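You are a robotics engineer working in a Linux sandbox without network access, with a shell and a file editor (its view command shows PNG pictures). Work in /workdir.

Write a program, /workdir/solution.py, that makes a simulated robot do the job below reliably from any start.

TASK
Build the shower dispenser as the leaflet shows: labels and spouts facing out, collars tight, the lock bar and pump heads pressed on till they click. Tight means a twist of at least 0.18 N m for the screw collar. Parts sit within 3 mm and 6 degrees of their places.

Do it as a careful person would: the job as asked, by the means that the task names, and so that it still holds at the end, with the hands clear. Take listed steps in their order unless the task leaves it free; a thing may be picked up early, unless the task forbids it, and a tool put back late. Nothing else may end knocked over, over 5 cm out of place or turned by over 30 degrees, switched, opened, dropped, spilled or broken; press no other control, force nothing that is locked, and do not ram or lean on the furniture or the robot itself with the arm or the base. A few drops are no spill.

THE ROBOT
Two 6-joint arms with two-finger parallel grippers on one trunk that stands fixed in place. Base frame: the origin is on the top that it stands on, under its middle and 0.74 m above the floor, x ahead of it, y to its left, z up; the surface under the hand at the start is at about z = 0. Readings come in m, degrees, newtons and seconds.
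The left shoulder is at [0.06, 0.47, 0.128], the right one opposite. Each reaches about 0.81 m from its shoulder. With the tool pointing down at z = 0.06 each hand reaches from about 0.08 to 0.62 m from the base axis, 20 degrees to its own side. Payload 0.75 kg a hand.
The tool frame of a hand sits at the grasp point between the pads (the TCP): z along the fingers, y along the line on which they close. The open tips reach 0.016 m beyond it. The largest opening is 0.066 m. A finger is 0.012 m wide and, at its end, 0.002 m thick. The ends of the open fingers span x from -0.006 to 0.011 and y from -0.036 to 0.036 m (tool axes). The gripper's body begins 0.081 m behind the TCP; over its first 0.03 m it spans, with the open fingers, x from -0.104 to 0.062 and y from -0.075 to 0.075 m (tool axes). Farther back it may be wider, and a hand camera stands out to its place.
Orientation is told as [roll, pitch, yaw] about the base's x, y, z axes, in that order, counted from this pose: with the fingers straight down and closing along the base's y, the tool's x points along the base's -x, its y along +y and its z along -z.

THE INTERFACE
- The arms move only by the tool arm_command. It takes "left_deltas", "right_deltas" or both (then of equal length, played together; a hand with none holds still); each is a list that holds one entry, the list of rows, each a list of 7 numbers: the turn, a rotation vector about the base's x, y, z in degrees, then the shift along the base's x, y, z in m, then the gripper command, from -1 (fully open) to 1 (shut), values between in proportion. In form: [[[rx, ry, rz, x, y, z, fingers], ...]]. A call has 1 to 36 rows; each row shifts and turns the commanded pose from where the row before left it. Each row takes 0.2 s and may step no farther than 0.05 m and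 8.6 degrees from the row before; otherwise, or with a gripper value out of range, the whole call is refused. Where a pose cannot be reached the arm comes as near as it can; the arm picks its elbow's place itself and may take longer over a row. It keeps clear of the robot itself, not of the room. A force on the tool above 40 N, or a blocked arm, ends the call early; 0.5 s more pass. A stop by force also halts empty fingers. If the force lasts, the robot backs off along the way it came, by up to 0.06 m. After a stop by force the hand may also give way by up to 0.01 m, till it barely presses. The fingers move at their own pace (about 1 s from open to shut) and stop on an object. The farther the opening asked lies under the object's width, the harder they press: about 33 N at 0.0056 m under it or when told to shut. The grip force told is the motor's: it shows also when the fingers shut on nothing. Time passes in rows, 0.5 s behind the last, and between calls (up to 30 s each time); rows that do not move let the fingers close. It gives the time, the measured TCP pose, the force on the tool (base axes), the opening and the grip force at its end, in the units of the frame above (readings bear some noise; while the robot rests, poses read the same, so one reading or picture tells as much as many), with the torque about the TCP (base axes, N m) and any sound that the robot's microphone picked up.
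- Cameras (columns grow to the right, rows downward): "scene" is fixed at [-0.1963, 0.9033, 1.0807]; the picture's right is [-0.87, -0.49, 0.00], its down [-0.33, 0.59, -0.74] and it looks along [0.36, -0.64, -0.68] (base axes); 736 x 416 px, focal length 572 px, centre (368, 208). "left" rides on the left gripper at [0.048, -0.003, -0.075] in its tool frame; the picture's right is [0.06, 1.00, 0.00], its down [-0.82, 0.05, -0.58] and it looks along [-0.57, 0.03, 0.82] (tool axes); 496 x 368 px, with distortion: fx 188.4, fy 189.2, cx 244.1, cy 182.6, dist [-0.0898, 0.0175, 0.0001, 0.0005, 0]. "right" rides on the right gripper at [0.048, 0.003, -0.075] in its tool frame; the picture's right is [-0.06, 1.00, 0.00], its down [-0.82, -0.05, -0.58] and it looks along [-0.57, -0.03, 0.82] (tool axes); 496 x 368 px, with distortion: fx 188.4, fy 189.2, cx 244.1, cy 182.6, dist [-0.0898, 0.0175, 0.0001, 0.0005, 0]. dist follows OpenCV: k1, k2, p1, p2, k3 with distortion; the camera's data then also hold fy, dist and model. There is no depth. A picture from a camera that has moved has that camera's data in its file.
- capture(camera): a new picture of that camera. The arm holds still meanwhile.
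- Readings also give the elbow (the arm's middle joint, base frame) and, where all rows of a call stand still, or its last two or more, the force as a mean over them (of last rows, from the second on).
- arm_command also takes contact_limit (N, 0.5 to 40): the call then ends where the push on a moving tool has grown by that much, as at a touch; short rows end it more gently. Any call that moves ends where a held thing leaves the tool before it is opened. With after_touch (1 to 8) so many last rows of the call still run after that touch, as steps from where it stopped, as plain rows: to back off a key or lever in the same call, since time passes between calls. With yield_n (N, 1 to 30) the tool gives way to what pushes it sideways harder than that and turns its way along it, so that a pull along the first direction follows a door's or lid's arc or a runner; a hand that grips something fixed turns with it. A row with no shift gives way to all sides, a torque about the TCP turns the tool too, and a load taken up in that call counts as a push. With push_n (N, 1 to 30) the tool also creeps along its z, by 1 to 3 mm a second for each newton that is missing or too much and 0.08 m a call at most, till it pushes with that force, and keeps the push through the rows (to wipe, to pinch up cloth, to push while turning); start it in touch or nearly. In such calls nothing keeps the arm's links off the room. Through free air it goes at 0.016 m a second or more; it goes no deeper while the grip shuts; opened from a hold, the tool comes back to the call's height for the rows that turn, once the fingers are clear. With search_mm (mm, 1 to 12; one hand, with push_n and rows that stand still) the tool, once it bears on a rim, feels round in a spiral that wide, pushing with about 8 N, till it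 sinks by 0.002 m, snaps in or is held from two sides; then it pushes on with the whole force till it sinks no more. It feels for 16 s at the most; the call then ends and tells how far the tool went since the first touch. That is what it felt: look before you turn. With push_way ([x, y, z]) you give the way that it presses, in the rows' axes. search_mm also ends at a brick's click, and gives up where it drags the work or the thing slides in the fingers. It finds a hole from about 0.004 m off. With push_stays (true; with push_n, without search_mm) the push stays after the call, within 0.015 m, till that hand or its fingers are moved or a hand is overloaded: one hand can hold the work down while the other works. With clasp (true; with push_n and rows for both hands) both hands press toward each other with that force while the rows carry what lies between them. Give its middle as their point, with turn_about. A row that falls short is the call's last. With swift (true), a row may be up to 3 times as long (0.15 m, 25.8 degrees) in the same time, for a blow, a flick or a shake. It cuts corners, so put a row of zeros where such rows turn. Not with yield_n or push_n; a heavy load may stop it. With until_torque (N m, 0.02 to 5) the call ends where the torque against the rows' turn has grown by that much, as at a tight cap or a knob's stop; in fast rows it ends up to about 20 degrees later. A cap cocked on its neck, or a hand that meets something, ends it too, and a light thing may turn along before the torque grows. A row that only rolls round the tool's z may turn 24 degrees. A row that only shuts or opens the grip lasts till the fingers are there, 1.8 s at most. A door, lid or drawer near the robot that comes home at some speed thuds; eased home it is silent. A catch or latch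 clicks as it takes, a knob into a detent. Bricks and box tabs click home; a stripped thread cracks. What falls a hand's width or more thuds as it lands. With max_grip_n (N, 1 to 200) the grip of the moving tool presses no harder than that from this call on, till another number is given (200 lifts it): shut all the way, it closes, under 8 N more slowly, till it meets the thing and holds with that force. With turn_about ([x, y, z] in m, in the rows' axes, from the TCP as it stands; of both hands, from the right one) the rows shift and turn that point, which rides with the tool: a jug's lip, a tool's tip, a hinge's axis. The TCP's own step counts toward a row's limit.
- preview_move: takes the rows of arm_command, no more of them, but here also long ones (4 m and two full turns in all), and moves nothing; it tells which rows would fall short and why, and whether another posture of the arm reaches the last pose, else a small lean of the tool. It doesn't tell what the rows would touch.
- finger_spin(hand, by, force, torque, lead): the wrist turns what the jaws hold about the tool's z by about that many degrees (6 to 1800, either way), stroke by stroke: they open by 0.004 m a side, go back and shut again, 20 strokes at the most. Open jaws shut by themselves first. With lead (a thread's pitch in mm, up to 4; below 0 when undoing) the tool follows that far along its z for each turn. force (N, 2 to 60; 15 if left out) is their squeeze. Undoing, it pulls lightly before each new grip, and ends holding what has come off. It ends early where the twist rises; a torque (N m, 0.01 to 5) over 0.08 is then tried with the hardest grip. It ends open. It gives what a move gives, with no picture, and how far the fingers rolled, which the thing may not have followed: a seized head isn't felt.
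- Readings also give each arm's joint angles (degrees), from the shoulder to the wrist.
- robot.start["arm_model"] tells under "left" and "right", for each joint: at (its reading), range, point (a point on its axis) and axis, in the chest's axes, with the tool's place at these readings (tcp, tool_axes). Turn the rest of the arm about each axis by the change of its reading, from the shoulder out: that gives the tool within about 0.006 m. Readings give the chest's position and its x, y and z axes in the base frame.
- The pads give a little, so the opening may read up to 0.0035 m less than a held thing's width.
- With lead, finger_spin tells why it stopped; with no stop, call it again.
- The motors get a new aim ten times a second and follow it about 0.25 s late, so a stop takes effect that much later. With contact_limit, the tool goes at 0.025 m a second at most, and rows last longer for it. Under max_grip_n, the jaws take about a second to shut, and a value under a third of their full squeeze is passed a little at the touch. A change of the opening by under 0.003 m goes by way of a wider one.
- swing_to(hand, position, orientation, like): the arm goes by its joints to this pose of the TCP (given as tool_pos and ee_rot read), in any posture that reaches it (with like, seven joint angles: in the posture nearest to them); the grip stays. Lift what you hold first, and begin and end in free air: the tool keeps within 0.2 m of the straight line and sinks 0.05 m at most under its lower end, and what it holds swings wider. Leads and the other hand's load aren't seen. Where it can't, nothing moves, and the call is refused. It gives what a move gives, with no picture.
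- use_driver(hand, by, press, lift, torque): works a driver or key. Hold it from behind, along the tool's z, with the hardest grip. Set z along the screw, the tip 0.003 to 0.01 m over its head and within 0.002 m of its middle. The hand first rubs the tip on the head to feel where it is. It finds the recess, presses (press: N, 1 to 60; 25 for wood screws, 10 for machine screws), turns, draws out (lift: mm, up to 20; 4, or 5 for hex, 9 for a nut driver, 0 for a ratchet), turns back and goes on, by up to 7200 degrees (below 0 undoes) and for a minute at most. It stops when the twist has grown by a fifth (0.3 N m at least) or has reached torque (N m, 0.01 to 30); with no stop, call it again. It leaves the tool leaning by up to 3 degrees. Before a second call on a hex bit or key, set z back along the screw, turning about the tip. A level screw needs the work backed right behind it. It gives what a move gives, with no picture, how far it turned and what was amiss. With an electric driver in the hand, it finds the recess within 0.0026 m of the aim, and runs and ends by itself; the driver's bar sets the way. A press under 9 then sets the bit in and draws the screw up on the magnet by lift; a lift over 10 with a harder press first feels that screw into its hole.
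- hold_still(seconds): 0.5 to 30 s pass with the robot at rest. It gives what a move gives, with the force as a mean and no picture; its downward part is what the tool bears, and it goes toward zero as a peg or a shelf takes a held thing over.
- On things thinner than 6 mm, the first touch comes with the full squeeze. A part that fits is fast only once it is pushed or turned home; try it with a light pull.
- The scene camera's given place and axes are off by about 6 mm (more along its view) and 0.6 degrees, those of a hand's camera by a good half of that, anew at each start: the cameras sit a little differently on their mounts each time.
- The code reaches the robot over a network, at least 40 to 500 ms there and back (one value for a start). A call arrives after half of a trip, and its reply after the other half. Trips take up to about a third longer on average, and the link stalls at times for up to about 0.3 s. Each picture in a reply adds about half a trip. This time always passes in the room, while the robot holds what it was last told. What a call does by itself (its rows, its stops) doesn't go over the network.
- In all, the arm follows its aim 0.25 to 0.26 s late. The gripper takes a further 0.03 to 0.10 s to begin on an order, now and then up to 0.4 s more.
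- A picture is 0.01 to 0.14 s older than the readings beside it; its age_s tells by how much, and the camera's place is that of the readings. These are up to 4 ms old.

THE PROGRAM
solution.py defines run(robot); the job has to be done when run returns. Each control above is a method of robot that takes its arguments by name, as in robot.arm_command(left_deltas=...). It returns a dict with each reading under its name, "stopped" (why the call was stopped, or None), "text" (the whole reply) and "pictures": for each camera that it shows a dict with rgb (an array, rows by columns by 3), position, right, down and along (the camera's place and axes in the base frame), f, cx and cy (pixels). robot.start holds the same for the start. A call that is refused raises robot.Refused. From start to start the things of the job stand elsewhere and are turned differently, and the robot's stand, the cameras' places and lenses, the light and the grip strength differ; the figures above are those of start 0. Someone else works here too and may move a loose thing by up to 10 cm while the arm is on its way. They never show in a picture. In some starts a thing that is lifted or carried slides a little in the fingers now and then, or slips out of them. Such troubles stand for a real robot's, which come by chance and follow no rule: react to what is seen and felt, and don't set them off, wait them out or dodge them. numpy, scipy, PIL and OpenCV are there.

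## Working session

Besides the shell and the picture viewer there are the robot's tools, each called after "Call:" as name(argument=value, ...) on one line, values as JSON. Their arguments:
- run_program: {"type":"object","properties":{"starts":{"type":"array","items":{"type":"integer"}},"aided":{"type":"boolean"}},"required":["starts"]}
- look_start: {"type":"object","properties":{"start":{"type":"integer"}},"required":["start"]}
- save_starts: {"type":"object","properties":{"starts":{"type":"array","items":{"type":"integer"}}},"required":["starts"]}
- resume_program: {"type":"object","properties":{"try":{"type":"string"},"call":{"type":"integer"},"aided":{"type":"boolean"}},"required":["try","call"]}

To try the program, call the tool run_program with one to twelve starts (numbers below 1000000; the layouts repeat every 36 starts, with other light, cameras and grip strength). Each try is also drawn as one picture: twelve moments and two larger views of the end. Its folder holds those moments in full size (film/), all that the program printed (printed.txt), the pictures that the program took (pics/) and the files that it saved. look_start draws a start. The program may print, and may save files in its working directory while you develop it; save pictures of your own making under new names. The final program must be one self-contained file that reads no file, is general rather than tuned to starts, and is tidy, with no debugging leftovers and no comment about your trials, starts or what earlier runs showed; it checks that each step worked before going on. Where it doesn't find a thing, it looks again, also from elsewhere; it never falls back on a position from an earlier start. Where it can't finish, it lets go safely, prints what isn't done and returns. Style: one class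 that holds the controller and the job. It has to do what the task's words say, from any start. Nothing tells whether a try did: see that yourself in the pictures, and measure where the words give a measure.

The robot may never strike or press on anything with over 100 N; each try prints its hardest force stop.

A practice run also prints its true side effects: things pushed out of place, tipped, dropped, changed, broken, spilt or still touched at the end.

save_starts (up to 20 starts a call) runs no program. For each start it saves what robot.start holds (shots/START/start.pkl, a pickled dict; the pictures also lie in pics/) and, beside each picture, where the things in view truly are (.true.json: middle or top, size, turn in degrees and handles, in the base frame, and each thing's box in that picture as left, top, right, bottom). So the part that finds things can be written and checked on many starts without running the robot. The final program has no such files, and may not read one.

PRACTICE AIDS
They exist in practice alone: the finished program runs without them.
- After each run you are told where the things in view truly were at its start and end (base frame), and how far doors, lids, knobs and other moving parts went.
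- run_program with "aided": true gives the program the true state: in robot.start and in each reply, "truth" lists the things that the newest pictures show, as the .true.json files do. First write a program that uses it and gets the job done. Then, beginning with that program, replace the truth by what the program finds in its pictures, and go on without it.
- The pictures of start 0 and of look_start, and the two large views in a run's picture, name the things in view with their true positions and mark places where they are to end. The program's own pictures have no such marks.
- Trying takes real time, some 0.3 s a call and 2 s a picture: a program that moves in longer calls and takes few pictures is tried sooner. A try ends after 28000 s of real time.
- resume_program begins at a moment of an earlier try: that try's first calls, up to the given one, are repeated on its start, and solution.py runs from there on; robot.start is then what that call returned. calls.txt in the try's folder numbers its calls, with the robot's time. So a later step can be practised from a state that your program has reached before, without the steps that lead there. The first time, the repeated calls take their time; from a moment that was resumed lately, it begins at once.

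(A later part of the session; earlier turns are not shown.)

```bash
cd /workdir; wc -l src/*; cat src/m_ctl.py
```

```text
   177 src/a_geo.py
   259 src/b_shape.py
   208 src/c_vis.py
   120 src/d_cal.py
   113 src/e_find.py
   199 src/f_plan.py
   219 src/m_ctl.py
   174 src/n_see.py
   375 src/o_move.py
  1844 total


# ------------------------------------------------------ controller and job

PARKED = {hand: joints_for(hand, tool_at((0.3, 0.5 * side, 0.27), -90 * DEG * side)) for hand, side in SIDE.items()}
SURVEY = [(0.3, 0.5, 0.235, -90, 0), (0.3, 0.34, 0.235, -90, 0), (0.28, 0.18, 0.235, -90, 0), (0.27, 0.03, 0.235, -90, 0),
          (0.25, -0.04, 0.235, -85, 22), (0.2, 0.05, 0.27, -150, -15), (0.3, 0.1, 0.235, -170, 0), (0.2, 0.3, 0.235, -170, 0),
          (0.17, 0.22, 0.235, -20, 0), (0.27, 0.05, 0.235, 0, 0), (0.33, 0.1, 0.27, 0, 25), (0.42, 0.2, 0.235, 0, 10),
          (0.42, 0.45, 0.235, 0, 10), (0.22, 0.62, 0.25, 140, 0)]
INVENTORY = {"leaflet": 1, "rack": 1, "pump": 3, "orange": 1, "green": 1, "white": 1, "bar": 1, "rest": 1, "collar": 3, "head": 3}
BAYS = {"orange": BAY_PITCH, "white": 0.0, "green": -BAY_PITCH}
RELAY_COST = 3.0
TOUCH, SNUG, TIGHT = 5.5, 0.08, 0.26
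COLLAR_GRIP, COLLAR_OPENING, STROKE_END = 0.0145, 0.048, 125 * DEG


class Setback(Exception):
    """A step did not work as planned."""


class DispenserBuilder:
    """Drives the two arms and builds the dispenser."""

    def __init__(self, robot):
        self.robot = robot
        self.arms = {hand: Record(hand=hand, offsets=np.zeros(6), mount=CAMERA_MOUNT[hand], foot=np.eye(4), table=None,
                                  lead=np.zeros(6), asked=OPEN, held=None) for hand in SIDE}
        self.things, self.views, self.sounds, self.built, self.last_seen = [], [], [], {}, {}
        self.bumps = np.zeros((0, 3))
        self.random, self.restless = np.random.default_rng(0), 0.0
        self.note(robot.start)

    # -- readings

    def note(self, reading):
        """Takes in a reply's readings. Gives why the call was stopped, if it was."""
        self.reading = reading
        for hand, arm in self.arms.items():
            axes = Rotation.from_euler("xyz", reading[hand + "_ee_rot"], degrees=True).as_matrix() @ TOOL_DOWN
            arm.joints = joints_for(hand, frame(reading[hand + "_tool_pos"], axes))
            arm.opening, arm.force = reading[hand + "_opening"], np.array(reading[hand + "_force"])
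            arm.twist = abs(reading[hand + "_torque"][2])
        self.sounds += [str(reading["heard"])] if reading.get("heard") else []
        return reading.get("stopped")

    def heard(self, sound):
        return any(sound in one for one in self.sounds)

    def tool(self, arm):
        return true_tool(arm, arm.joints)

    def picture(self, arm):
        shot = self.robot.capture(camera=arm.hand)["pictures"][arm.hand]
        left, _, right = np.linalg.svd(np.c_[shot["right"], shot["down"], shot["along"]])
        told = frame(shot["position"], left @ right) @ inverse(CAMERA_MOUNT[arm.hand])
        view = Record(hand=arm.hand, image=np.array(shot["rgb"], np.uint8), joints=joints_for(arm.hand, told),
                      opening=arm.opening, dist=np.array(shot["dist"]), focal=np.array([shot["f"], shot["fy"]]),
                      centre=np.array([shot["cx"], shot["cy"]]))
        settle_view(view, arm)
        if arm.table is not None:
            view.colours = colour_maps(view.image, arm.table)
        return view

    # -- motion

    def anchor(self, arm, joints=None):
        """Aims an arm by an absolute command (by default where it is), so that its aim is known."""
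        if joints is None:
            joints = arm.joints + np.mean(joint_slack(arm.hand, arm.joints), 0)
        pose = tool_pose(arm.hand, joints)
        angles = Rotation.from_matrix(pose[:3, :3] @ TOOL_DOWN).as_euler("xyz", degrees=True)
        try:
            self.note(self.robot.swing_to(hand=arm.hand, position=pose[:3, 3].tolist(), orientation=angles.tolist(),
                                          like=np.insert(joints / DEG * MIRROR[arm.hand], 2, 0).tolist()))
            arm.lead = joints - arm.joints
        except self.robot.Refused:
            arm.lead = np.clip(arm.lead, *joint_slack(arm.hand, arm.joints))

    def follow(self, arm, path, **options):
        """Runs the joints through a path, a row for each entry, leading them by their slack."""
        path = np.vstack([arm.joints, path])
        low, high = joint_slack(arm.hand, path)
        leads = [arm.lead]
        for step, below, above in zip(np.diff(path, axis=0), low[1:], high[1:]):
            leads.append(np.where(step > 0.03 * DEG, above, np.where(step < -0.03 * DEG, below, np.clip(leads[-1], below, above))))
        return self.aim(arm, np.vstack([path[0] + leads[1], path[1:] + leads[1:]]), **options)

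    def aim(self, arm, aims, **options):
        """Sends the joints' aim through some values, a row for each, and keeps track of its lead."""
        aims = np.vstack([arm.joints + arm.lead, aims])
        poses = tool_pose(arm.hand, np.vstack([aims[0]] + [spaced(arm.hand, pair, 0.047, 8.3 * DEG)[1:] for pair in zip(aims, aims[1:])]))
        stopped = self.send(arm, [step_between(a, b) for a, b in zip(poses, poses[1:])] + [np.zeros(6)], **options)
        if not stopped:
            arm.lead = aims[-1] - arm.joints
        return stopped

    def send(self, arm, steps, **options):
        """Sends steps of the commanded pose, with the fingers at the opening last asked for."""
        rows = [[*(step[:3] / DEG).tolist(), *step[3:].tolist(), float(np.clip(1 - 2 * arm.asked / OPEN, -1, 1))]
                for step in steps]
        for first in range(0, len(rows), 36):
            stopped = self.note(self.robot.arm_command(**{arm.hand + "_deltas": [rows[first:first + 36]]}, **options))
            if stopped:
                arm.lead = np.zeros(6)
            if arm.held is not None and "left the tool" in (stopped or ""):
                self.note(self.robot.hold_still(seconds=1))
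            if arm.held is not None and arm.opening < 0.003:
                thing, arm.held = arm.held, None
                thing.pose = self.tool(arm) @ arm.hold
                self.lose(thing, f"the {thing.kind} slipped out of the fingers")
            if stopped:
                return stopped
        return None

    def glide(self, arm, pose, pace=0.012, **options):
        """Moves the tool straight to a pose, or as far as it reaches, so many metres in each row."""
        start = self.tool(arm)
        step = step_between(start, pose)
        rows = int(np.ceil(max(np.linalg.norm(step[3:]) / pace, np.linalg.norm(step[:3]) / (5 * DEG), 1)))
        path = motor_joints(arm, np.array([nudged(start, step * (k + 1) / rows) for k in range(rows)]))
        path = path[:np.cumprod(joint_margin(path) > min(joint_margin(arm.joints), 0) - 2 * DEG).sum()]
        return self.follow(arm, path, **options) if len(path) else None

    def correct(self, arm, pose, point=PINCH):
        """Takes one careful step toward a pose, judged at a point of the tool."""
        point = np.reshape(point, (-1, 3)).mean(0)
        now = self.tool(arm) @ frame(point)
        error = step_between(now, pose @ frame(point))
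        sinking = abs(error[5]) > 0.0018
        weights = 1 / np.array([DEG, DEG, DEG, 0.0002, 0.0002, 0.0003 if sinking else 0.001])
        damping = 1 / (np.array([1, 3, 3, 1.5, 3, 3] if sinking else [1, 0.25, 0.3, 1.5, 1, 3]) * DEG)
        slope = weights[:, None] * np.array([step_between(now, true_tool(arm, arm.joints + 1e-5 * one) @ frame(point)) / 1e-5
                                             for one in np.eye(6)]).T
        change = np.linalg.solve(slope.T @ slope + np.diag(damping ** 2), slope.T @ (error * weights * [0.7, 0.7, 0.7, 0.7, 0.7, 1]))
        low, high = joint_slack(arm.hand, arm.joints)
        slack = np.where(change > 0, np.maximum(high - arm.lead, 0), np.minimum(low - arm.lead, 0))
        change += slack * (0.5 * ramp(np.abs(change), 0.03 * DEG, 0.1 * DEG) + 0.4 * ramp(np.abs(change), 0.2 * DEG, 0.6 * DEG))
        return self.aim(arm, arm.joints + arm.lead + np.outer([0.5, 1], change))

    def miss(self, arm, pose, point=PINCH):
        """How far a point of the tool is from where a pose would put it: sideways, and above it."""
        error = np.reshape(carry(self.tool(arm), point) - carry(pose, point), (-1, 3))
        return np.linalg.norm(error[:, :2], axis=1).max(), error[:, 2].mean()

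    def settle(self, arm, pose, point=PINCH, within=0.0006, tries=6):
        for _ in range(tries):
            aside, above = self.miss(arm, pose, point)
            if aside < within and abs(above) < 0.002 or np.linalg.norm(arm.force) > 22:
                return
            self.correct(arm, pose, point)

    def lower(self, arm, pose, point=PINCH, stride=0.004):
        """Steers down to a pose in short strides till it is there, touches or clicks. Gives the height left."""
        stalls, sounds, unloaded = 0, len(self.sounds), np.inf
        while stalls < 2 and len(self.sounds) == sounds:
            above, unloaded = self.miss(arm, pose, point)[1], min(unloaded, max(arm.force[2], 0))
            if above < 0.0008 or self.correct(arm, raised(pose, max(above - stride, min(above - 0.002, 0))), point):
                break
            sunk = above - self.miss(arm, pose, point)[1]
            stalls = stalls + 1 if sunk < 0.0006 else 0
            if sunk < stride / 2 and arm.force[2] > unloaded + TOUCH:
                break
        return self.miss(arm, pose, point)[1]

    def press(self, arm, force):
        """Pushes straight down with a force."""
        self.send(arm, np.zeros((10, 6)), push_n=force, push_way=[0, 0, -1])
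        arm.lead = np.zeros(6)

    def roll(self, arm, angle, pace, sink=0.0, **options):
        """Rolls the tool by so much in each row while it sinks. Gives why it was stopped, if it was."""
        shares = np.linspace(0, 1, int(abs(angle) / pace) + 2)[1:, None]
        path = motor_joints(arm, shifted(self.tool(arm), -sink * shares * UP))
        path[:, 5:] += angle * shares
        return self.follow(arm, path, **options)

    def shut_fingers(self, arm, force=200):
        arm.asked = 0
        self.send(arm, [np.zeros(6)], max_grip_n=force)

    def open_fingers(self, arm, opening):
        """Opens the fingers; the robot may shift the arm's aim as it lets go, so that is set anew."""
        arm.asked = opening
        self.send(arm, [np.zeros(6)], max_grip_n=200)
        self.anchor(arm)

    def rise(self, arm, height):
        self.glide(arm, raised(self.tool(arm), height))

    def obstacles(self, but=None):
        return FIXTURES + [thing for thing in self.things if thing is not but]

    def balls(self, arm):
        """The hand, with what it holds."""
        if arm.held is None:
            return hand_balls(max(arm.opening, arm.asked))
        balls = PARTS[arm.held.kind].balls
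        return np.vstack([hand_balls(arm.opening), np.c_[carry(arm.hold, balls[:, :3]), balls[:, 3]]])

    def sweep(self, arm, corners, pace=0.036):
        """Goes from corner to corner through joint space."""
        for corner in corners:
            if self.follow(arm, spaced(arm.hand, [arm.joints, corner], pace, pace / 0.036 * 7 * DEG)[1:]):
                raise Setback(f"the {arm.hand} arm was stopped on its way")
            if np.abs(arm.lead - np.clip(arm.lead, *joint_slack(arm.hand, arm.joints))).max() > 2.5 * DEG:
                self.anchor(arm)

    def travel(self, arm, joints, high=True):
        """Goes round all known things to some joint angles; the other arm makes room first."""
        for other in self.arms.values():
            if other is not arm and np.abs(other.joints - PARKED[other.hand]).max() > 10 * DEG:
                self.travel_alone(other, PARKED[other.hand])
        self.travel_alone(arm, joints, high)

    def travel_alone(self, arm, joints, high=True):
        corners = plan_path(arm, joints, self.balls(arm), self.obstacles(arm.held), high, self.random)
        if corners is None:
            raise Setback(f"the {arm.hand} arm finds no free way")
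        self.sweep(arm, corners[1:], 0.036 if arm.held is None else 0.026)
```

```bash
cd /workdir; sed -n 1,330p src/o_move.py
```

```text
    # -- choosing moves

    def place_of(self, kind, bay):
        """Where a part of a bay belongs and what it sits on there, or None while that is missing."""
        if kind in BAYS or kind == "bar":
            return self.cradle.pose @ frame(POST_TOP * UP if kind == "bar" else (0, BAYS[kind], CRADLE_FLOOR)), self.cradle
        seat = self.built.get((bay if kind == "pump" else "pump", bay))
        height = {"pump": BOTTLE_TOP, "collar": THREAD_START, "head": HEAD_SEAT}[kind]
        return seat and (upright(carry(seat.pose, height * UP), yaw_of(self.cradle.pose)), seat)

    def free_seats(self, kind):
        """The empty places, other than the table, where a thing of a kind can sit."""
        places = [self.place_of(kind, bay) for bay in (BAYS if INVENTORY[kind] > 1 else [kind])] if kind in PARTS else []
        if kind == "pump":
            places += [(rack.pose @ frame((0, k * RACK_PITCH, RACK_TOP)), rack) for rack in self.every("rack") for k in (-1, 0, 1)]
        taken = [thing.pose for thing in self.every(kind) if all(thing is not arm.held for arm in self.arms.values())]
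        return [place for place in places if place and all(apart(place[0], pose) > 0.02 for pose in taken)]

    def spots(self, thing):
        """Places where a thing can wait: poses, each with the thing that it would sit on."""
        if thing.kind == "pump":
            return self.free_seats("pump")
        poses = upright(self.random.uniform((0.08, -0.4, 0), (0.48, 0.4, 0), (1500, 3)), self.random.uniform(-np.pi, np.pi, 1500))
        balls = PARTS[thing.kind].balls
        points = carry(poses, balls[:, :3]).reshape(-1, 3)
        room = np.min([distance_to(gather([other]), points) for other in self.obstacles(thing)[1:]], 0).reshape(len(poses), -1)
        poses = poses[(room - balls[:, 3]).min(1) > 0.025]
        poses = poses[np.argsort(np.abs(poses[:, 1, 3]) * self.random.uniform(0, 1, len(poses)) ** 2)]
        propped = [rest.pose @ frame((0, REST_LENGTH / 2, REST_TOP)) for rest in self.every("rest") if thing.kind == "bar"]
        return [(pose, None) for pose in [*propped, *poses[:60]]]

    def grasp_costs(self, thing, pose, seat, among=True):
        """For each arm, how awkward each grasp is with the thing at a pose."""
        handling, pose = PARTS[thing.kind], raised(pose, max(-pose[2, 3], 0))
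        things, grasps = self.obstacles(thing) + [Record(shape=thing.shape, pose=pose)], handling.grasps
        bumps = cdist((pose @ grasps.tool @ frame(PINCH))[:, :3, 3], self.bumps).min(1, initial=np.inf)
        risks = np.where(among, grasps.risk if seat else 0, np.inf) + (0 if seat else 6 * ramp(bumps, 0.009, 0.003))
        costs = {hand: risks + self.restless * self.random.uniform(0, 1, len(grasps)) for hand in self.arms}
        for hand, arm in self.arms.items():
            for opening in np.unique(grasps.opening[np.isfinite(costs[hand])]):
                alike = np.isfinite(costs[hand]) & (grasps.opening == opening)
                costs[hand][alike] += column_costs(arm, pose @ grasps.tool[alike], opening, handling.rise if seat else HOVER, things)
        return costs

    def best_move(self, thing, taking, leaving):
        options = [Record(arm=arm, cost=cost, take=take, leave=leave) for hand, arm in self.arms.items()
                   for cost, take, leave in [pair_grasps(PARTS[thing.kind], taking[hand], leaving[hand])]]
        return min(options, key=lambda option: option.cost)

    def plan_move(self, thing, goal, seat):
        """The next move that brings a thing toward its goal: straight there, or to a place between."""
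        taking, leaving = self.grasp_costs(thing, thing.pose, thing.seat), self.grasp_costs(thing, goal, seat)
        best = self.best_move(thing, taking, leaving)
        best.goal, best.seat = goal, seat
        useful = np.isfinite([*taking.values(), *leaving.values()]).any(0) | (PARTS[thing.kind].sides > 1)
        for spot, under in self.spots(thing) if best.cost > RELAY_COST + 1 else []:
            there = self.grasp_costs(thing, spot, under, useful)
            first = self.best_move(thing, taking, there)
            first.cost += RELAY_COST + self.best_move(thing, there, leaving).cost
            if first.cost < best.cost:
                best, first.goal, first.seat = first, spot, under
        if not np.isfinite(best.cost):
            raise Setback(f"no grasp brings the {thing.kind} to its place")
        return best

    # -- handling

    def reach_for(self, arm, thing, grasp, hover, point=PINCH):
        """Comes down to a grasp with the fingers open, and makes sure twice that the thing is there."""
        self.travel(arm, motor_joints(arm, raised(thing.pose @ grasp, hover)))
        for height in (0.02, 0.011):
            fit = self.sight(thing, self.look(arm))
            if fit.match < GOOD_MATCH:
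                self.lose(thing, f"the {thing.kind} is not where it was")
            thing.pose = upright(fit.pose[:3, 3], yaw_of(thing.pose)) if thing.kind == "collar" else fit.pose
            target = thing.pose @ grasp
            self.glide(arm, raised(target, height))
        left = self.lower(arm, target, point, 0.005)
        if left > 0.004:
            self.bumps = np.vstack([self.bumps, carry(target, PINCH)])
            raise Setback(f"the fingers were held up over the {thing.kind}")
        if left > 0.0008:
            self.rise(arm, 0.001)
            target = raised(target, left + 0.001)
        self.settle(arm, target, point, 0.001, 3)

    def pick(self, arm, thing, grasp):
        """Takes a thing from above and lifts it clear; if it slides in the fingers, puts it back."""
        arm.asked = grasp.opening
        self.reach_for(arm, thing, grasp.tool, HOVER)
        self.shut_fingers(arm)
        if not -0.007 < arm.opening - grasp.width < 0.003:
            self.lose(thing, f"the fingers missed the {thing.kind}")
        arm.held, arm.hold = thing, inverse(self.tool(arm)) @ thing.pose
        arm.hold[1, 3] -= (arm.hold @ grasp.tool)[1, 3]
        arm.grasp, arm.taken, place, seat, thing.seat = grasp, arm.hold, thing.pose, thing.seat, None
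        self.rise(arm, PARTS[thing.kind].rise if seat else 0.03)
        self.check_hold(arm)
        if seat is None and (inverse(arm.taken) @ arm.hold)[2, 3] < -0.005:
            self.put(arm, place, None, strict=False)
            raise Setback(f"the {thing.kind} slid in the fingers")

    def vantage(self, arm, above, point):
        """Joint angles near a pose above a seat from which the held thing hides little of the seat."""
        local = carry(inverse(above), point)
        way = unit(above[:3, 0] * (1, 1, 0))
        shift = np.clip((local[0] - 0.036) / (above[:3, 0] @ way), -0.04, 0.03)
        joints = motor_joints(arm, shifted(above, np.outer(shift * np.linspace(0, 1, 9), way)))
        fine = (joint_margin(joints) > 5 * DEG) & (clearance(arm, joints, self.balls(arm), self.obstacles(arm.held)) > 0.003)
        return joints[np.cumprod(fine[1:]).sum()]

    def approach(self, arm, goal, seat, strict):
        """Carries the held thing over its goal and looks at both. Gives the goal as it was seen."""
        rise = PARTS[arm.held.kind].rise if seat else HOVER
        self.travel(arm, self.vantage(arm, raised(goal @ inverse(arm.hold), rise + 0.004), goal[:3, 3]),
                    high=seat is not None or arm.held.kind in BAYS)
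        view, sound = self.check_hold(arm)
        if strict and not sound:
            raise Setback(f"the {arm.held.kind} sits badly in the fingers")
        if seat is not None:
            fit = self.sight(seat, view)
            if fit.match > 0.45 and fit.seen > 12:
                goal = shifted(goal, (fit.pose @ inverse(seat.pose) @ goal - goal)[:3, 3])
        self.glide(arm, raised(goal @ inverse(arm.hold), rise))
        return goal

    def insert(self, arm, goal, strict):
        """Steers the held thing down through its gates and into its seat. Tells whether it got there."""
        handling, self.sounds, passed = PARTS[arm.held.kind], [], None
        for top, bottom, corners, within in handling.gates:
            if not self.check_hold(arm)[1] and strict:
                return False
            target, points = goal @ inverse(arm.hold), carry(arm.hold, corners)
            if passed is not None and self.miss(arm, target, carry(arm.hold, passed))[0] > 0.009:
                return False
            if self.miss(arm, target, points)[1] > top + 0.01 and self.glide(arm, raised(target, top + 0.004), 0.008):
                return False
            self.settle(arm, raised(target, top), points, within, 5)
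            left = self.lower(arm, raised(target, bottom - 0.001), points, 0.005 if bottom else 0.0035)
            if bottom and left > 0.006:
                return False
            passed = corners
        if not self.feel_in(arm, target, points, handling.play):
            return False
        for force in (10, 15, 19) if handling.clicks else ():
            if not self.heard("snap") and self.miss(arm, target, points)[1] > -0.003:
                self.press(arm, force)
        return self.heard("snap") or not handling.clicks

    def feel_in(self, arm, target, points, play):
        """While a rim holds the thing up, lifts it a little and tries beside. Tells whether it sank in."""
        axes = turn(2, yaw_of(self.tool(arm)))
        centre, hops, least = target, [], np.inf
        for _ in range(24):
            left = self.miss(arm, target, points)[1]
            if left < play or self.heard("snap"):
                return True
            if left < least - 0.0025:
                shift = np.mean(np.reshape(carry(self.tool(arm), points) - carry(target, points), (-1, 3)), 0)
                centre, hops, least = shifted(target, shift * (1, 1, 0)), list(HOPS), left
            if not hops:
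                break
            spot = shifted(centre, axes @ hops.pop(0))
            self.rise(arm, 0.003)
            self.settle(arm, raised(spot, left + 0.003), points, 0.0004, 4)
            self.lower(arm, raised(spot, -0.001), points, 0.003)
        return False

    def put(self, arm, goal, seat, strict=True):
        """Sets the held thing on the table or into a seat, lets go and checks that it is there."""
        thing = arm.held
        for _ in range(3):
            seen = self.approach(arm, goal, seat, strict)
            if seat is None:
                self.glide(arm, raised(seen @ inverse(arm.hold), 0.012))
                self.lower(arm, raised(seen @ inverse(arm.hold), -0.003))
                break
            if self.insert(arm, seen, strict):
                break
            self.anchor(arm)
            self.rise(arm, PARTS[thing.kind].rise - self.miss(arm, seen @ inverse(arm.hold))[1])
        else:
            raise Setback(f"the {thing.kind} does not go into its place")
        arm.held, thing.pose, thing.seat = None, goal, seat
        self.open_fingers(arm, arm.grasp.opening)
        self.rise(arm, 0.05 if seat else HOVER)
        self.confirm(thing, fast=seat is not None and PARTS[thing.kind].clicks)

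    def put_aside(self, arm):
        """Sets down what an arm holds, at the handiest place where it can wait."""
        thing, handling, options = arm.held, PARTS[arm.held.kind], []
        for spot, seat in self.spots(thing):
            goals = spot @ upright((0, 0, 0), np.arange(0, 360, 15 if seat else 360) * DEG)
            costs = column_costs(arm, raised(goals @ inverse(arm.hold), 0 if seat else 0.012), arm.grasp.opening,
                                 handling.rise if seat else HOVER, self.obstacles(thing))
            options.append((costs.min() + 5 * apart(spot, self.tool(arm)), goals[costs.argmin()], seat))
        cost, goal, seat = min(options, key=lambda option: option[0], default=(np.inf, None, None))
        if not np.isfinite(cost):
            raise Setback(f"there is no place to set the {thing.kind} down")
        self.put(arm, goal, seat, strict=False)

    def let_go(self, arm):
        """Lowers what an arm holds onto whatever lies beneath it, and opens the fingers."""
        self.lower(arm, raised(self.tool(arm), -(self.tool(arm) @ arm.hold)[2, 3]), stride=0.005)
        arm.held = None
        self.open_fingers(arm, arm.grasp.opening)
        self.rise(arm, 0.05)

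    def recover(self):
        """Brings both hands, empty, into free air."""
        for arm in self.arms.values():
            if arm.held is not None:
                self.anchor(arm)
                self.put_aside(arm)
            elif np.abs(arm.joints - PARKED[arm.hand]).max() > 10 * DEG:
                self.open_fingers(arm, min(max(arm.asked, arm.opening + 0.012, 0.03), OPEN))
                self.rise(arm, np.clip(0.22 - self.tool(arm)[2, 3], 0.005, 0.05))

    # -- the job

    def sits_right(self, thing, goal):
        error = step_between(goal, thing.pose)
        askew = 0 if thing.kind not in BAYS else abs(error[2]) if thing.faced else np.pi
        return thing.seat is not None and apart(thing.pose, goal) < 0.008 and error[5] < 0.0035 and max(askew, lean_of(thing.pose)) < 5 * DEG

    def install(self, kind, bay):
        """Brings a part to its place in a bay, by way of a place between where it must. Gives the part."""
        for _ in range(6):
            if (kind, bay) in self.built:
                return self.built[kind, bay]
            if kind in self.last_seen or not self.loose(kind):
                self.seek(kind)
            goal, seat = self.place_of(kind, bay)
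            thing = max(self.loose(kind), key=lambda one: one.pose[1, 3] + 9 * (apart(one.pose, goal) < 0.02)
                        + self.restless * self.random.uniform())
            if kind in BAYS and not thing.faced:
                self.face(thing)
            if not self.sits_right(thing, goal):
                move = self.plan_move(thing, goal, seat)
                self.pick(move.arm, thing, move.take)
                self.put(move.arm, move.goal @ move.leave.tool @ inverse(move.take.tool), move.seat)
            if self.sits_right(thing, goal):
                self.built[kind, bay] = thing
        raise Setback(f"the {kind} does not come to sit right")

    def fit_bottle(self, bay):
        """Stands a bottle in its bay and checks that its label faces out."""
        bottle = self.install(bay, bay)
        self.views = self.views[-1:]
        self.face(bottle)
        if abs(wrapped(yaw_of(bottle.pose) - yaw_of(self.cradle.pose))) > 45 * DEG:
            del self.built[bay, bay]
            raise Setback(f"the {bay} bottle's label does not face out")

    def fit_collar(self, bay):
        """Sets a collar on a neck and screws it down, stroke by stroke, till it is tight."""
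        collar = self.install("collar", bay)
        grips = tool_at(COLLAR_GRIP * UP, np.arange(0, 360, 5) * DEG)
        options = [(arm, grip, motor_joints(arm, raised(upright(collar.pose[:3, 3]) @ grip, 0.025)))
                   for arm in self.arms.values() for grip in grips]
        arm, grip, _ = max(options, key=lambda option: min(option[2][2], 60 * DEG) - abs(option[2][5] + STROKE_END))
        arm.asked, collar.pose = COLLAR_OPENING, upright(collar.pose[:3, 3])
        self.reach_for(arm, collar, grip, 0.025, FOOT)
        start, lowest = arm.joints[5], self.place_of("collar", bay)[0][2, 3] - THREAD_LENGTH
        for _ in range(9):
            if collar.snug and self.tighten(arm, collar):
                self.rise(arm, 0.035)
                collar.seat.shape = SHAPES["capped"]
                self.confirm(collar, fast=True)
                return
            self.roll(arm, start - arm.joints[5], 8 * DEG)
            self.grip_collar(arm, collar, 0.001, 15 if collar.turned < 400 * DEG else 20)
            stroke = STROKE_END - start
            sink = np.clip(collar.pose[2, 3] - lowest, 0, THREAD_PITCH * stroke / (2 * np.pi))
            stiff = self.roll(arm, stroke, 7.5 * DEG, sink, until_torque=SNUG) or arm.twist > SNUG + 0.02
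            turned = arm.joints[5] - start
            collar.turned, collar.pose = collar.turned + turned, raised(collar.pose, -sink * turned / stroke)
            collar.snug = stiff and (collar.turned > 600 * DEG or turned < 60 * DEG)
            self.release_collar(arm, collar)
        self.lose(collar, "the collar does not take the thread")

    def collar_grip(self, arm, collar):
        return tool_at(carry(collar.pose, COLLAR_GRIP * UP), yaw_of(self.tool(arm)) - np.pi)

    def grip_collar(self, arm, collar, offset, force):
        """Looks at the collar between the open fingers and grips it, this far from the roll's axis."""
        fit = self.sight(collar, self.look(arm))
        if fit.match > GOOD_MATCH:
            collar.pose = upright(fit.pose[:3, 3])
        self.settle(arm, self.collar_grip(arm, collar) @ frame((-offset, 0, 0)), FOOT)
        self.shut_fingers(arm, force)
        if abs(arm.opening - 2 * COLLAR_RADIUS + 0.001) > 0.004:
            raise Setback("the fingers missed the collar")

    def release_collar(self, arm, collar):
        """Opens the fingers and, if they have crept aside, centres them on the collar again."""
        self.open_fingers(arm, COLLAR_OPENING)
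        aside = self.miss(arm, self.collar_grip(arm, collar), FOOT)[0]
        if aside > 0.011:
            raise Setback("the fingers came off the collar")
        if aside > 0.0045:
            self.settle(arm, self.collar_grip(arm, collar), FOOT, 0.002, 3)

    def tighten(self, arm, collar):
        """Turns a collar slowly with the pads' middle and the full grip.

        It is tight when it stops the turn twice with the twist wanted, or bears that twist while the fingers slip.
        """
        self.roll(arm, min(80 * DEG - arm.joints[5], -10 * DEG), 8 * DEG)
        self.grip_collar(arm, collar, 0.0025, 200)
        tight = all("torque" in (self.roll(arm, angle, 1.2 * DEG, until_torque=TIGHT) or "") for angle in (42 * DEG, 24 * DEG))
        tight = tight or arm.twist > TIGHT
        self.release_collar(arm, collar)
        return tight

    def fit_head(self, bay):
        """Presses a pump head on, looks where its spout points and, if need be, turns it to face out."""
        head = self.install("head", bay)
        for _ in range(3):
            fit = self.sight(head, self.look_at(carry(head.pose, SPOUT), UP, 0.13))
            head.pose = fit.pose if fit.match > GOOD_MATCH else head.pose
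            error = wrapped(yaw_of(self.cradle.pose) - yaw_of(head.pose))
            if abs(error) < 3.5 * DEG:
                return
            costs = self.grasp_costs(head, head.pose, head.seat)
            move = self.best_move(head, costs, costs)
            move.arm.asked = move.take.opening
            self.reach_for(move.arm, head, move.take.tool, HOVER)
            self.shut_fingers(move.arm)
```

```bash
cd /workdir; sed -n 330,380p src/o_move.py; cat src/n_see.py
```

```text
            self.shut_fingers(move.arm)
            goal = nudged(head.pose, np.r_[UP * wrapped(yaw_of(self.cradle.pose) - yaw_of(head.pose)), FOOT])
            self.glide(move.arm, goal @ inverse(head.pose) @ self.tool(move.arm))
            head.pose = goal
            self.open_fingers(move.arm, move.take.opening)
            self.rise(move.arm, 0.05)
        raise Setback("the spout does not face out")

    def insist(self, step, tries=8):
        """Does a step, and again after each setback. Tells whether it was done."""
        for attempt in range(tries):
            self.restless = 0.25 * attempt
            try:
                if attempt:
                    self.recover()
                step()
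                return True
            except (Setback, self.robot.Refused) as setback:
                print("Setback:", setback)
        return False

    def build(self):
        steps = [("looking over the table", self.survey)]
        steps += [(f"finding the {kind}", partial(self.locate, kind)) for kind in ("rack", *BAYS)]
        steps += [(f"the {bay} bottle", partial(self.fit_bottle, bay)) for bay in BAYS]
        steps += [(f"the {bay} bottle's pump", partial(self.install, "pump", bay)) for bay in BAYS]
        steps += [(f"the {bay} bottle's collar", partial(self.fit_collar, bay)) for bay in BAYS]
        steps += [("the lock bar", partial(self.install, "bar", "bar"))]
        steps += [(f"the {bay} bottle's pump head", partial(self.fit_head, bay)) for bay in BAYS]
        while steps and self.insist(steps[0][1]):
            steps.pop(0)
        if steps and not self.insist(self.recover, 2):
            for arm in self.arms.values():
                if arm.held is not None:
                    self.insist(partial(self.let_go, arm), 1)
        self.insist(self.park, 3)
        print("Not done: " + ", ".join(name for name, _ in steps) if steps else "The dispenser is built.")

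    def park(self):
        for arm in self.arms.values():
            if np.abs(arm.joints - PARKED[arm.hand]).max() > 10 * DEG:
                self.travel_alone(arm, PARKED[arm.hand])


def run(robot):
    DispenserBuilder(robot).build()

    # -- seeing

    def survey(self):
        """Looks over the table with both hands, calibrates the arms and finds the things."""
        self.views, shift = [], self.random.uniform(-0.03, 0.03, 3) * (1, 1, 0) * min(self.restless, 1)
        for arm in self.arms.values():
            self.anchor(arm, PARKED[arm.hand])
        for arm in self.arms.values():
            side, views = SIDE[arm.hand], []
            for x, y, z, yaw, lean in SURVEY:
                self.sweep(arm, [joints_for(arm.hand, tool_at(shift + (x, y * side, z), yaw * side * DEG, lean * DEG))])
                views.append(self.picture(arm))
            self.sweep(arm, [PARKED[arm.hand]])
            arm.table = np.median([table_colour(view.image) for view in views], 0)
            arm.fingers = sight_fingers(views[:7]) or sight_fingers(views)
            if arm.fingers is None:
                raise Setback(f"the {arm.hand} camera does not show its fingers")
            arm.mount, arm.lens = inverse(arm.fingers.seen), views[0]
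            for view in views:
                view.colours = colour_maps(view.image, arm.table)
                settle_view(view, arm)
            self.views += views
        self.cradle = calibrate_on_cradle(self.arms, self.views)[0]
        if self.cradle is None:
            raise Setback("the cradle was not found")
        self.add(self.cradle)
        for kind in INVENTORY:
            self.collect(kind)

    def add(self, thing, seat=None):
        thing.seat, thing.faced, thing.turned, thing.snug = seat, False, 0.0, False
        self.things.append(thing)

    def lose(self, thing, why):
        """Forgets where a thing is, and the pictures that show where it was."""
        self.things = [other for other in self.things if other is not thing]
        self.built = {place: other for place, other in self.built.items() if other is not thing}
        self.last_seen[thing.kind], self.views = thing.pose, []
        raise Setback(why)

    def every(self, *kinds):
        return [thing for thing in self.things if thing.kind in kinds]

    def loose(self, kind):
        return [thing for thing in self.every(kind) if all(thing is not other for other in self.built.values())]

    def collect(self, kind):
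        """Adds what the pictures show of the things of a kind that are still missing."""
        for pose, seat in self.free_seats(kind) if len(self.every(kind)) < INVENTORY[kind] else []:
            thing = fit_thing(kind, pose, self.views, self.things, seat)
            if convincing(thing) and thing.match > 0.65 and apart(thing.pose, pose) < 0.005:
                self.add(thing, seat)
        if kind != "pump" and len(self.every(kind)) < INVENTORY[kind]:
            for thing in find(kind, self.views, self.things, INVENTORY[kind] - len(self.every(kind))):
                self.add(thing)

    def seek(self, kind):
        """Looks for a missing thing: round the place where it was last, then all over the table."""
        points = lattice(np.arange(*TABLE[:2], 0.02), np.arange(*TABLE[2:], 0.02), [0.012])
        points = np.vstack([points] + [carry(pose, SHAPES[kind].edges[::3, :3]) for pose, _ in self.free_seats(kind)])
        points = points[distance_to(gather(self.obstacles()), points) > 0.004]
        odds, known = np.full(len(points), 0.004), len(self.every(kind))
        if kind in self.last_seen:
            odds += np.exp(-np.linalg.norm(points[:, :2] - self.last_seen[kind][:2, 3], axis=1) / 0.05)
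        for view in self.views:
            odds *= 1 - 0.8 * coverage(view, points, self.obstacles())
        for _ in range(16):
            self.collect(kind)
            if len(self.every(kind)) > known:
                self.last_seen.pop(kind, None)
                return
            view = self.look_at(self.random.choice(points, 80, p=odds / odds.sum()))
            odds *= 1 - 0.8 * coverage(view, points, self.obstacles())
        raise Setback(f"the {kind} was not found")

    def locate(self, kind):
        if not self.every(kind):
            self.seek(kind)

    def look(self, arm):
        """Takes a picture and keeps it among the recent ones."""
        view = self.picture(arm)
        if arm.held is None:
            self.views = self.views[-34:] + [view]
        return view

    def look_at(self, points, normals=(0, 0, 0), distance=0.2):
        """Pictures some points from the best place that a free hand can reach."""
        normals = np.broadcast_to(normals, points.shape)
        options = [(arm, *choose_look(arm, arm.lens, points, normals, self.obstacles(), hand_balls(OPEN), distance, self.random))
                   for arm in self.arms.values() if arm.held is None]
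        arm, joints, worth = max(options, key=lambda option: option[2])
        if worth == 0:
            raise Setback("no hand can look there")
        arm.asked = OPEN
        self.travel(arm, joints)
        return self.look(arm)

    def face(self, bottle):
        """Finds a bottle's label, by further looks if need be, and turns its frame to suit."""
        for _ in range(4):
            scores = label_scores(bottle, self.views, self.things)
            marks, faces = label_marks(bottle)
            if label_face(scores) is not None:
                bottle.pose, bottle.faced = faces[label_face(scores)], True
                return
            unsure = np.flatnonzero(~(scores < 0.35)) if not (scores < 0.35).all() else range(4)
            self.look_at(np.vstack([np.vstack(marks[k])[::9] for k in unsure]),
                         np.vstack([np.tile(-faces[k, :3, 0], (len(np.vstack(marks[k])[::9]), 1)) for k in unsure]))
        self.lose(bottle, f"the {bottle.kind} bottle's label was not found")

    def sight(self, thing, view):
        """Where one picture puts a thing, going from the thing that it sits on."""
        others = [other for other in self.things if other is not thing]
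        pose, slack = thing.pose, on_table(0.004, 5 * DEG, 0.3 * DEG, 0.0008)
        if thing.kind in ("cradle", "rack"):
            slack = on_table(0.002, 0.4 * DEG, 0.3 * DEG, 0.0015)
        elif thing.seat is not None:
            under = self.sight(thing.seat, view)
            if under.match > 0.5 and under.seen > 15:
                pose = under.pose @ inverse(thing.seat.pose) @ pose
            slack = (on_table(0.0015, 3 * DEG, 2 * DEG, 0.003) if thing.kind == "collar"
                     else on_table(0.002, 6 * DEG, 0.7 * DEG, 0.0006))
        elif thing.kind == "bar":
            slack = on_table(0.004, 3 * DEG, 2 * DEG, 0.002)
        starts = pose @ upright((0, 0, 0), np.array([0, -9, 9, -18, 18] if thing.kind == "head" else [0]) * DEG)
        return max((fit_pose(Record(shape=thing.shape, pose=start), [view], slack, others, (9, 6, 4, 3, 2, 1.5, 1.5)) for start in starts),
                   key=lambda fit: fit.proof)

    def confirm(self, thing, fast=False):
        """Updates a thing's pose from the hand over it, or from elsewhere. Unless it is fast, it is lost if unseen."""
        fit = self.sight(thing, self.look(min(self.arms.values(), key=lambda arm: apart(self.tool(arm), thing.pose))))
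        if fit.match < GOOD_MATCH or fit.seen < 12:
            fit = self.sight(thing, self.look_at(carry(thing.pose, thing.shape.edges[:, :3]), distance=0.15))
        if fit.match >= GOOD_MATCH:
            thing.pose = fit.pose
        elif not fast:
            self.lose(thing, f"the {thing.kind} is not where it was put")

    def sight_held(self, arm, view):
        """Finds how a thing is held from the hand's camera: as before, unless a slide fits clearly better."""
        thing, pinch = arm.held, view.tool @ frame(PINCH)
        lever = np.kron(np.eye(2), pinch[:3, :3])
        lever[3:, :3] = np.cross(pinch[:3, :3].T, (view.tool @ arm.hold)[:3, 3] - pinch[:3, 3]).T

        def fit_from(slide, slack):
            pose = raised(pinch @ frame(axes=turn(1, slide[0])) @ frame(-PINCH) @ arm.hold @ frame(axes=turn(2, slide[1])), -slide[2])
            return fit_pose(Record(shape=thing.shape, pose=pose), [view], lever * np.square(slack) @ lever.T,
                            reaches=(7, 5, 3.5, 2.5, 2, 1.5, 1.5))

        def merit(fit):
            swing = np.linalg.norm(step_between(view.tool @ arm.hold, fit.pose)[:3] * (1, 1, 0.4))
            return fit.proof - 3 * swing / np.ptp(thing.shape.edges[:, :3], axis=0).max()

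        best = fit_from(np.zeros(3), FIRM_HOLD)
        for enough, slides in SLIDES:
            if best.match < enough:
                slid = max((fit_from(slide, LOOSE_HOLD) for slide in slides), key=merit)
                best = slid if merit(slid) > merit(best) + 4 else best
        if best.match > 0.5:
            arm.hold = inverse(view.tool) @ best.pose
        thing.pose = view.tool @ arm.hold
        return best

    def check_hold(self, arm):
        """Looks at the held thing. Gives the picture, and whether it shows the thing sitting much as it was taken."""
        view = self.look(arm)
        fit = self.sight_held(arm, view)
        if fit.match <= 0.5:
            self.rise(arm, 0.015)
            view = self.look(arm)
            fit = self.sight_held(arm, view)
        return view, fit.match > 0.5 and lean_of(inverse(arm.taken) @ arm.hold) < 14 * DEG
```

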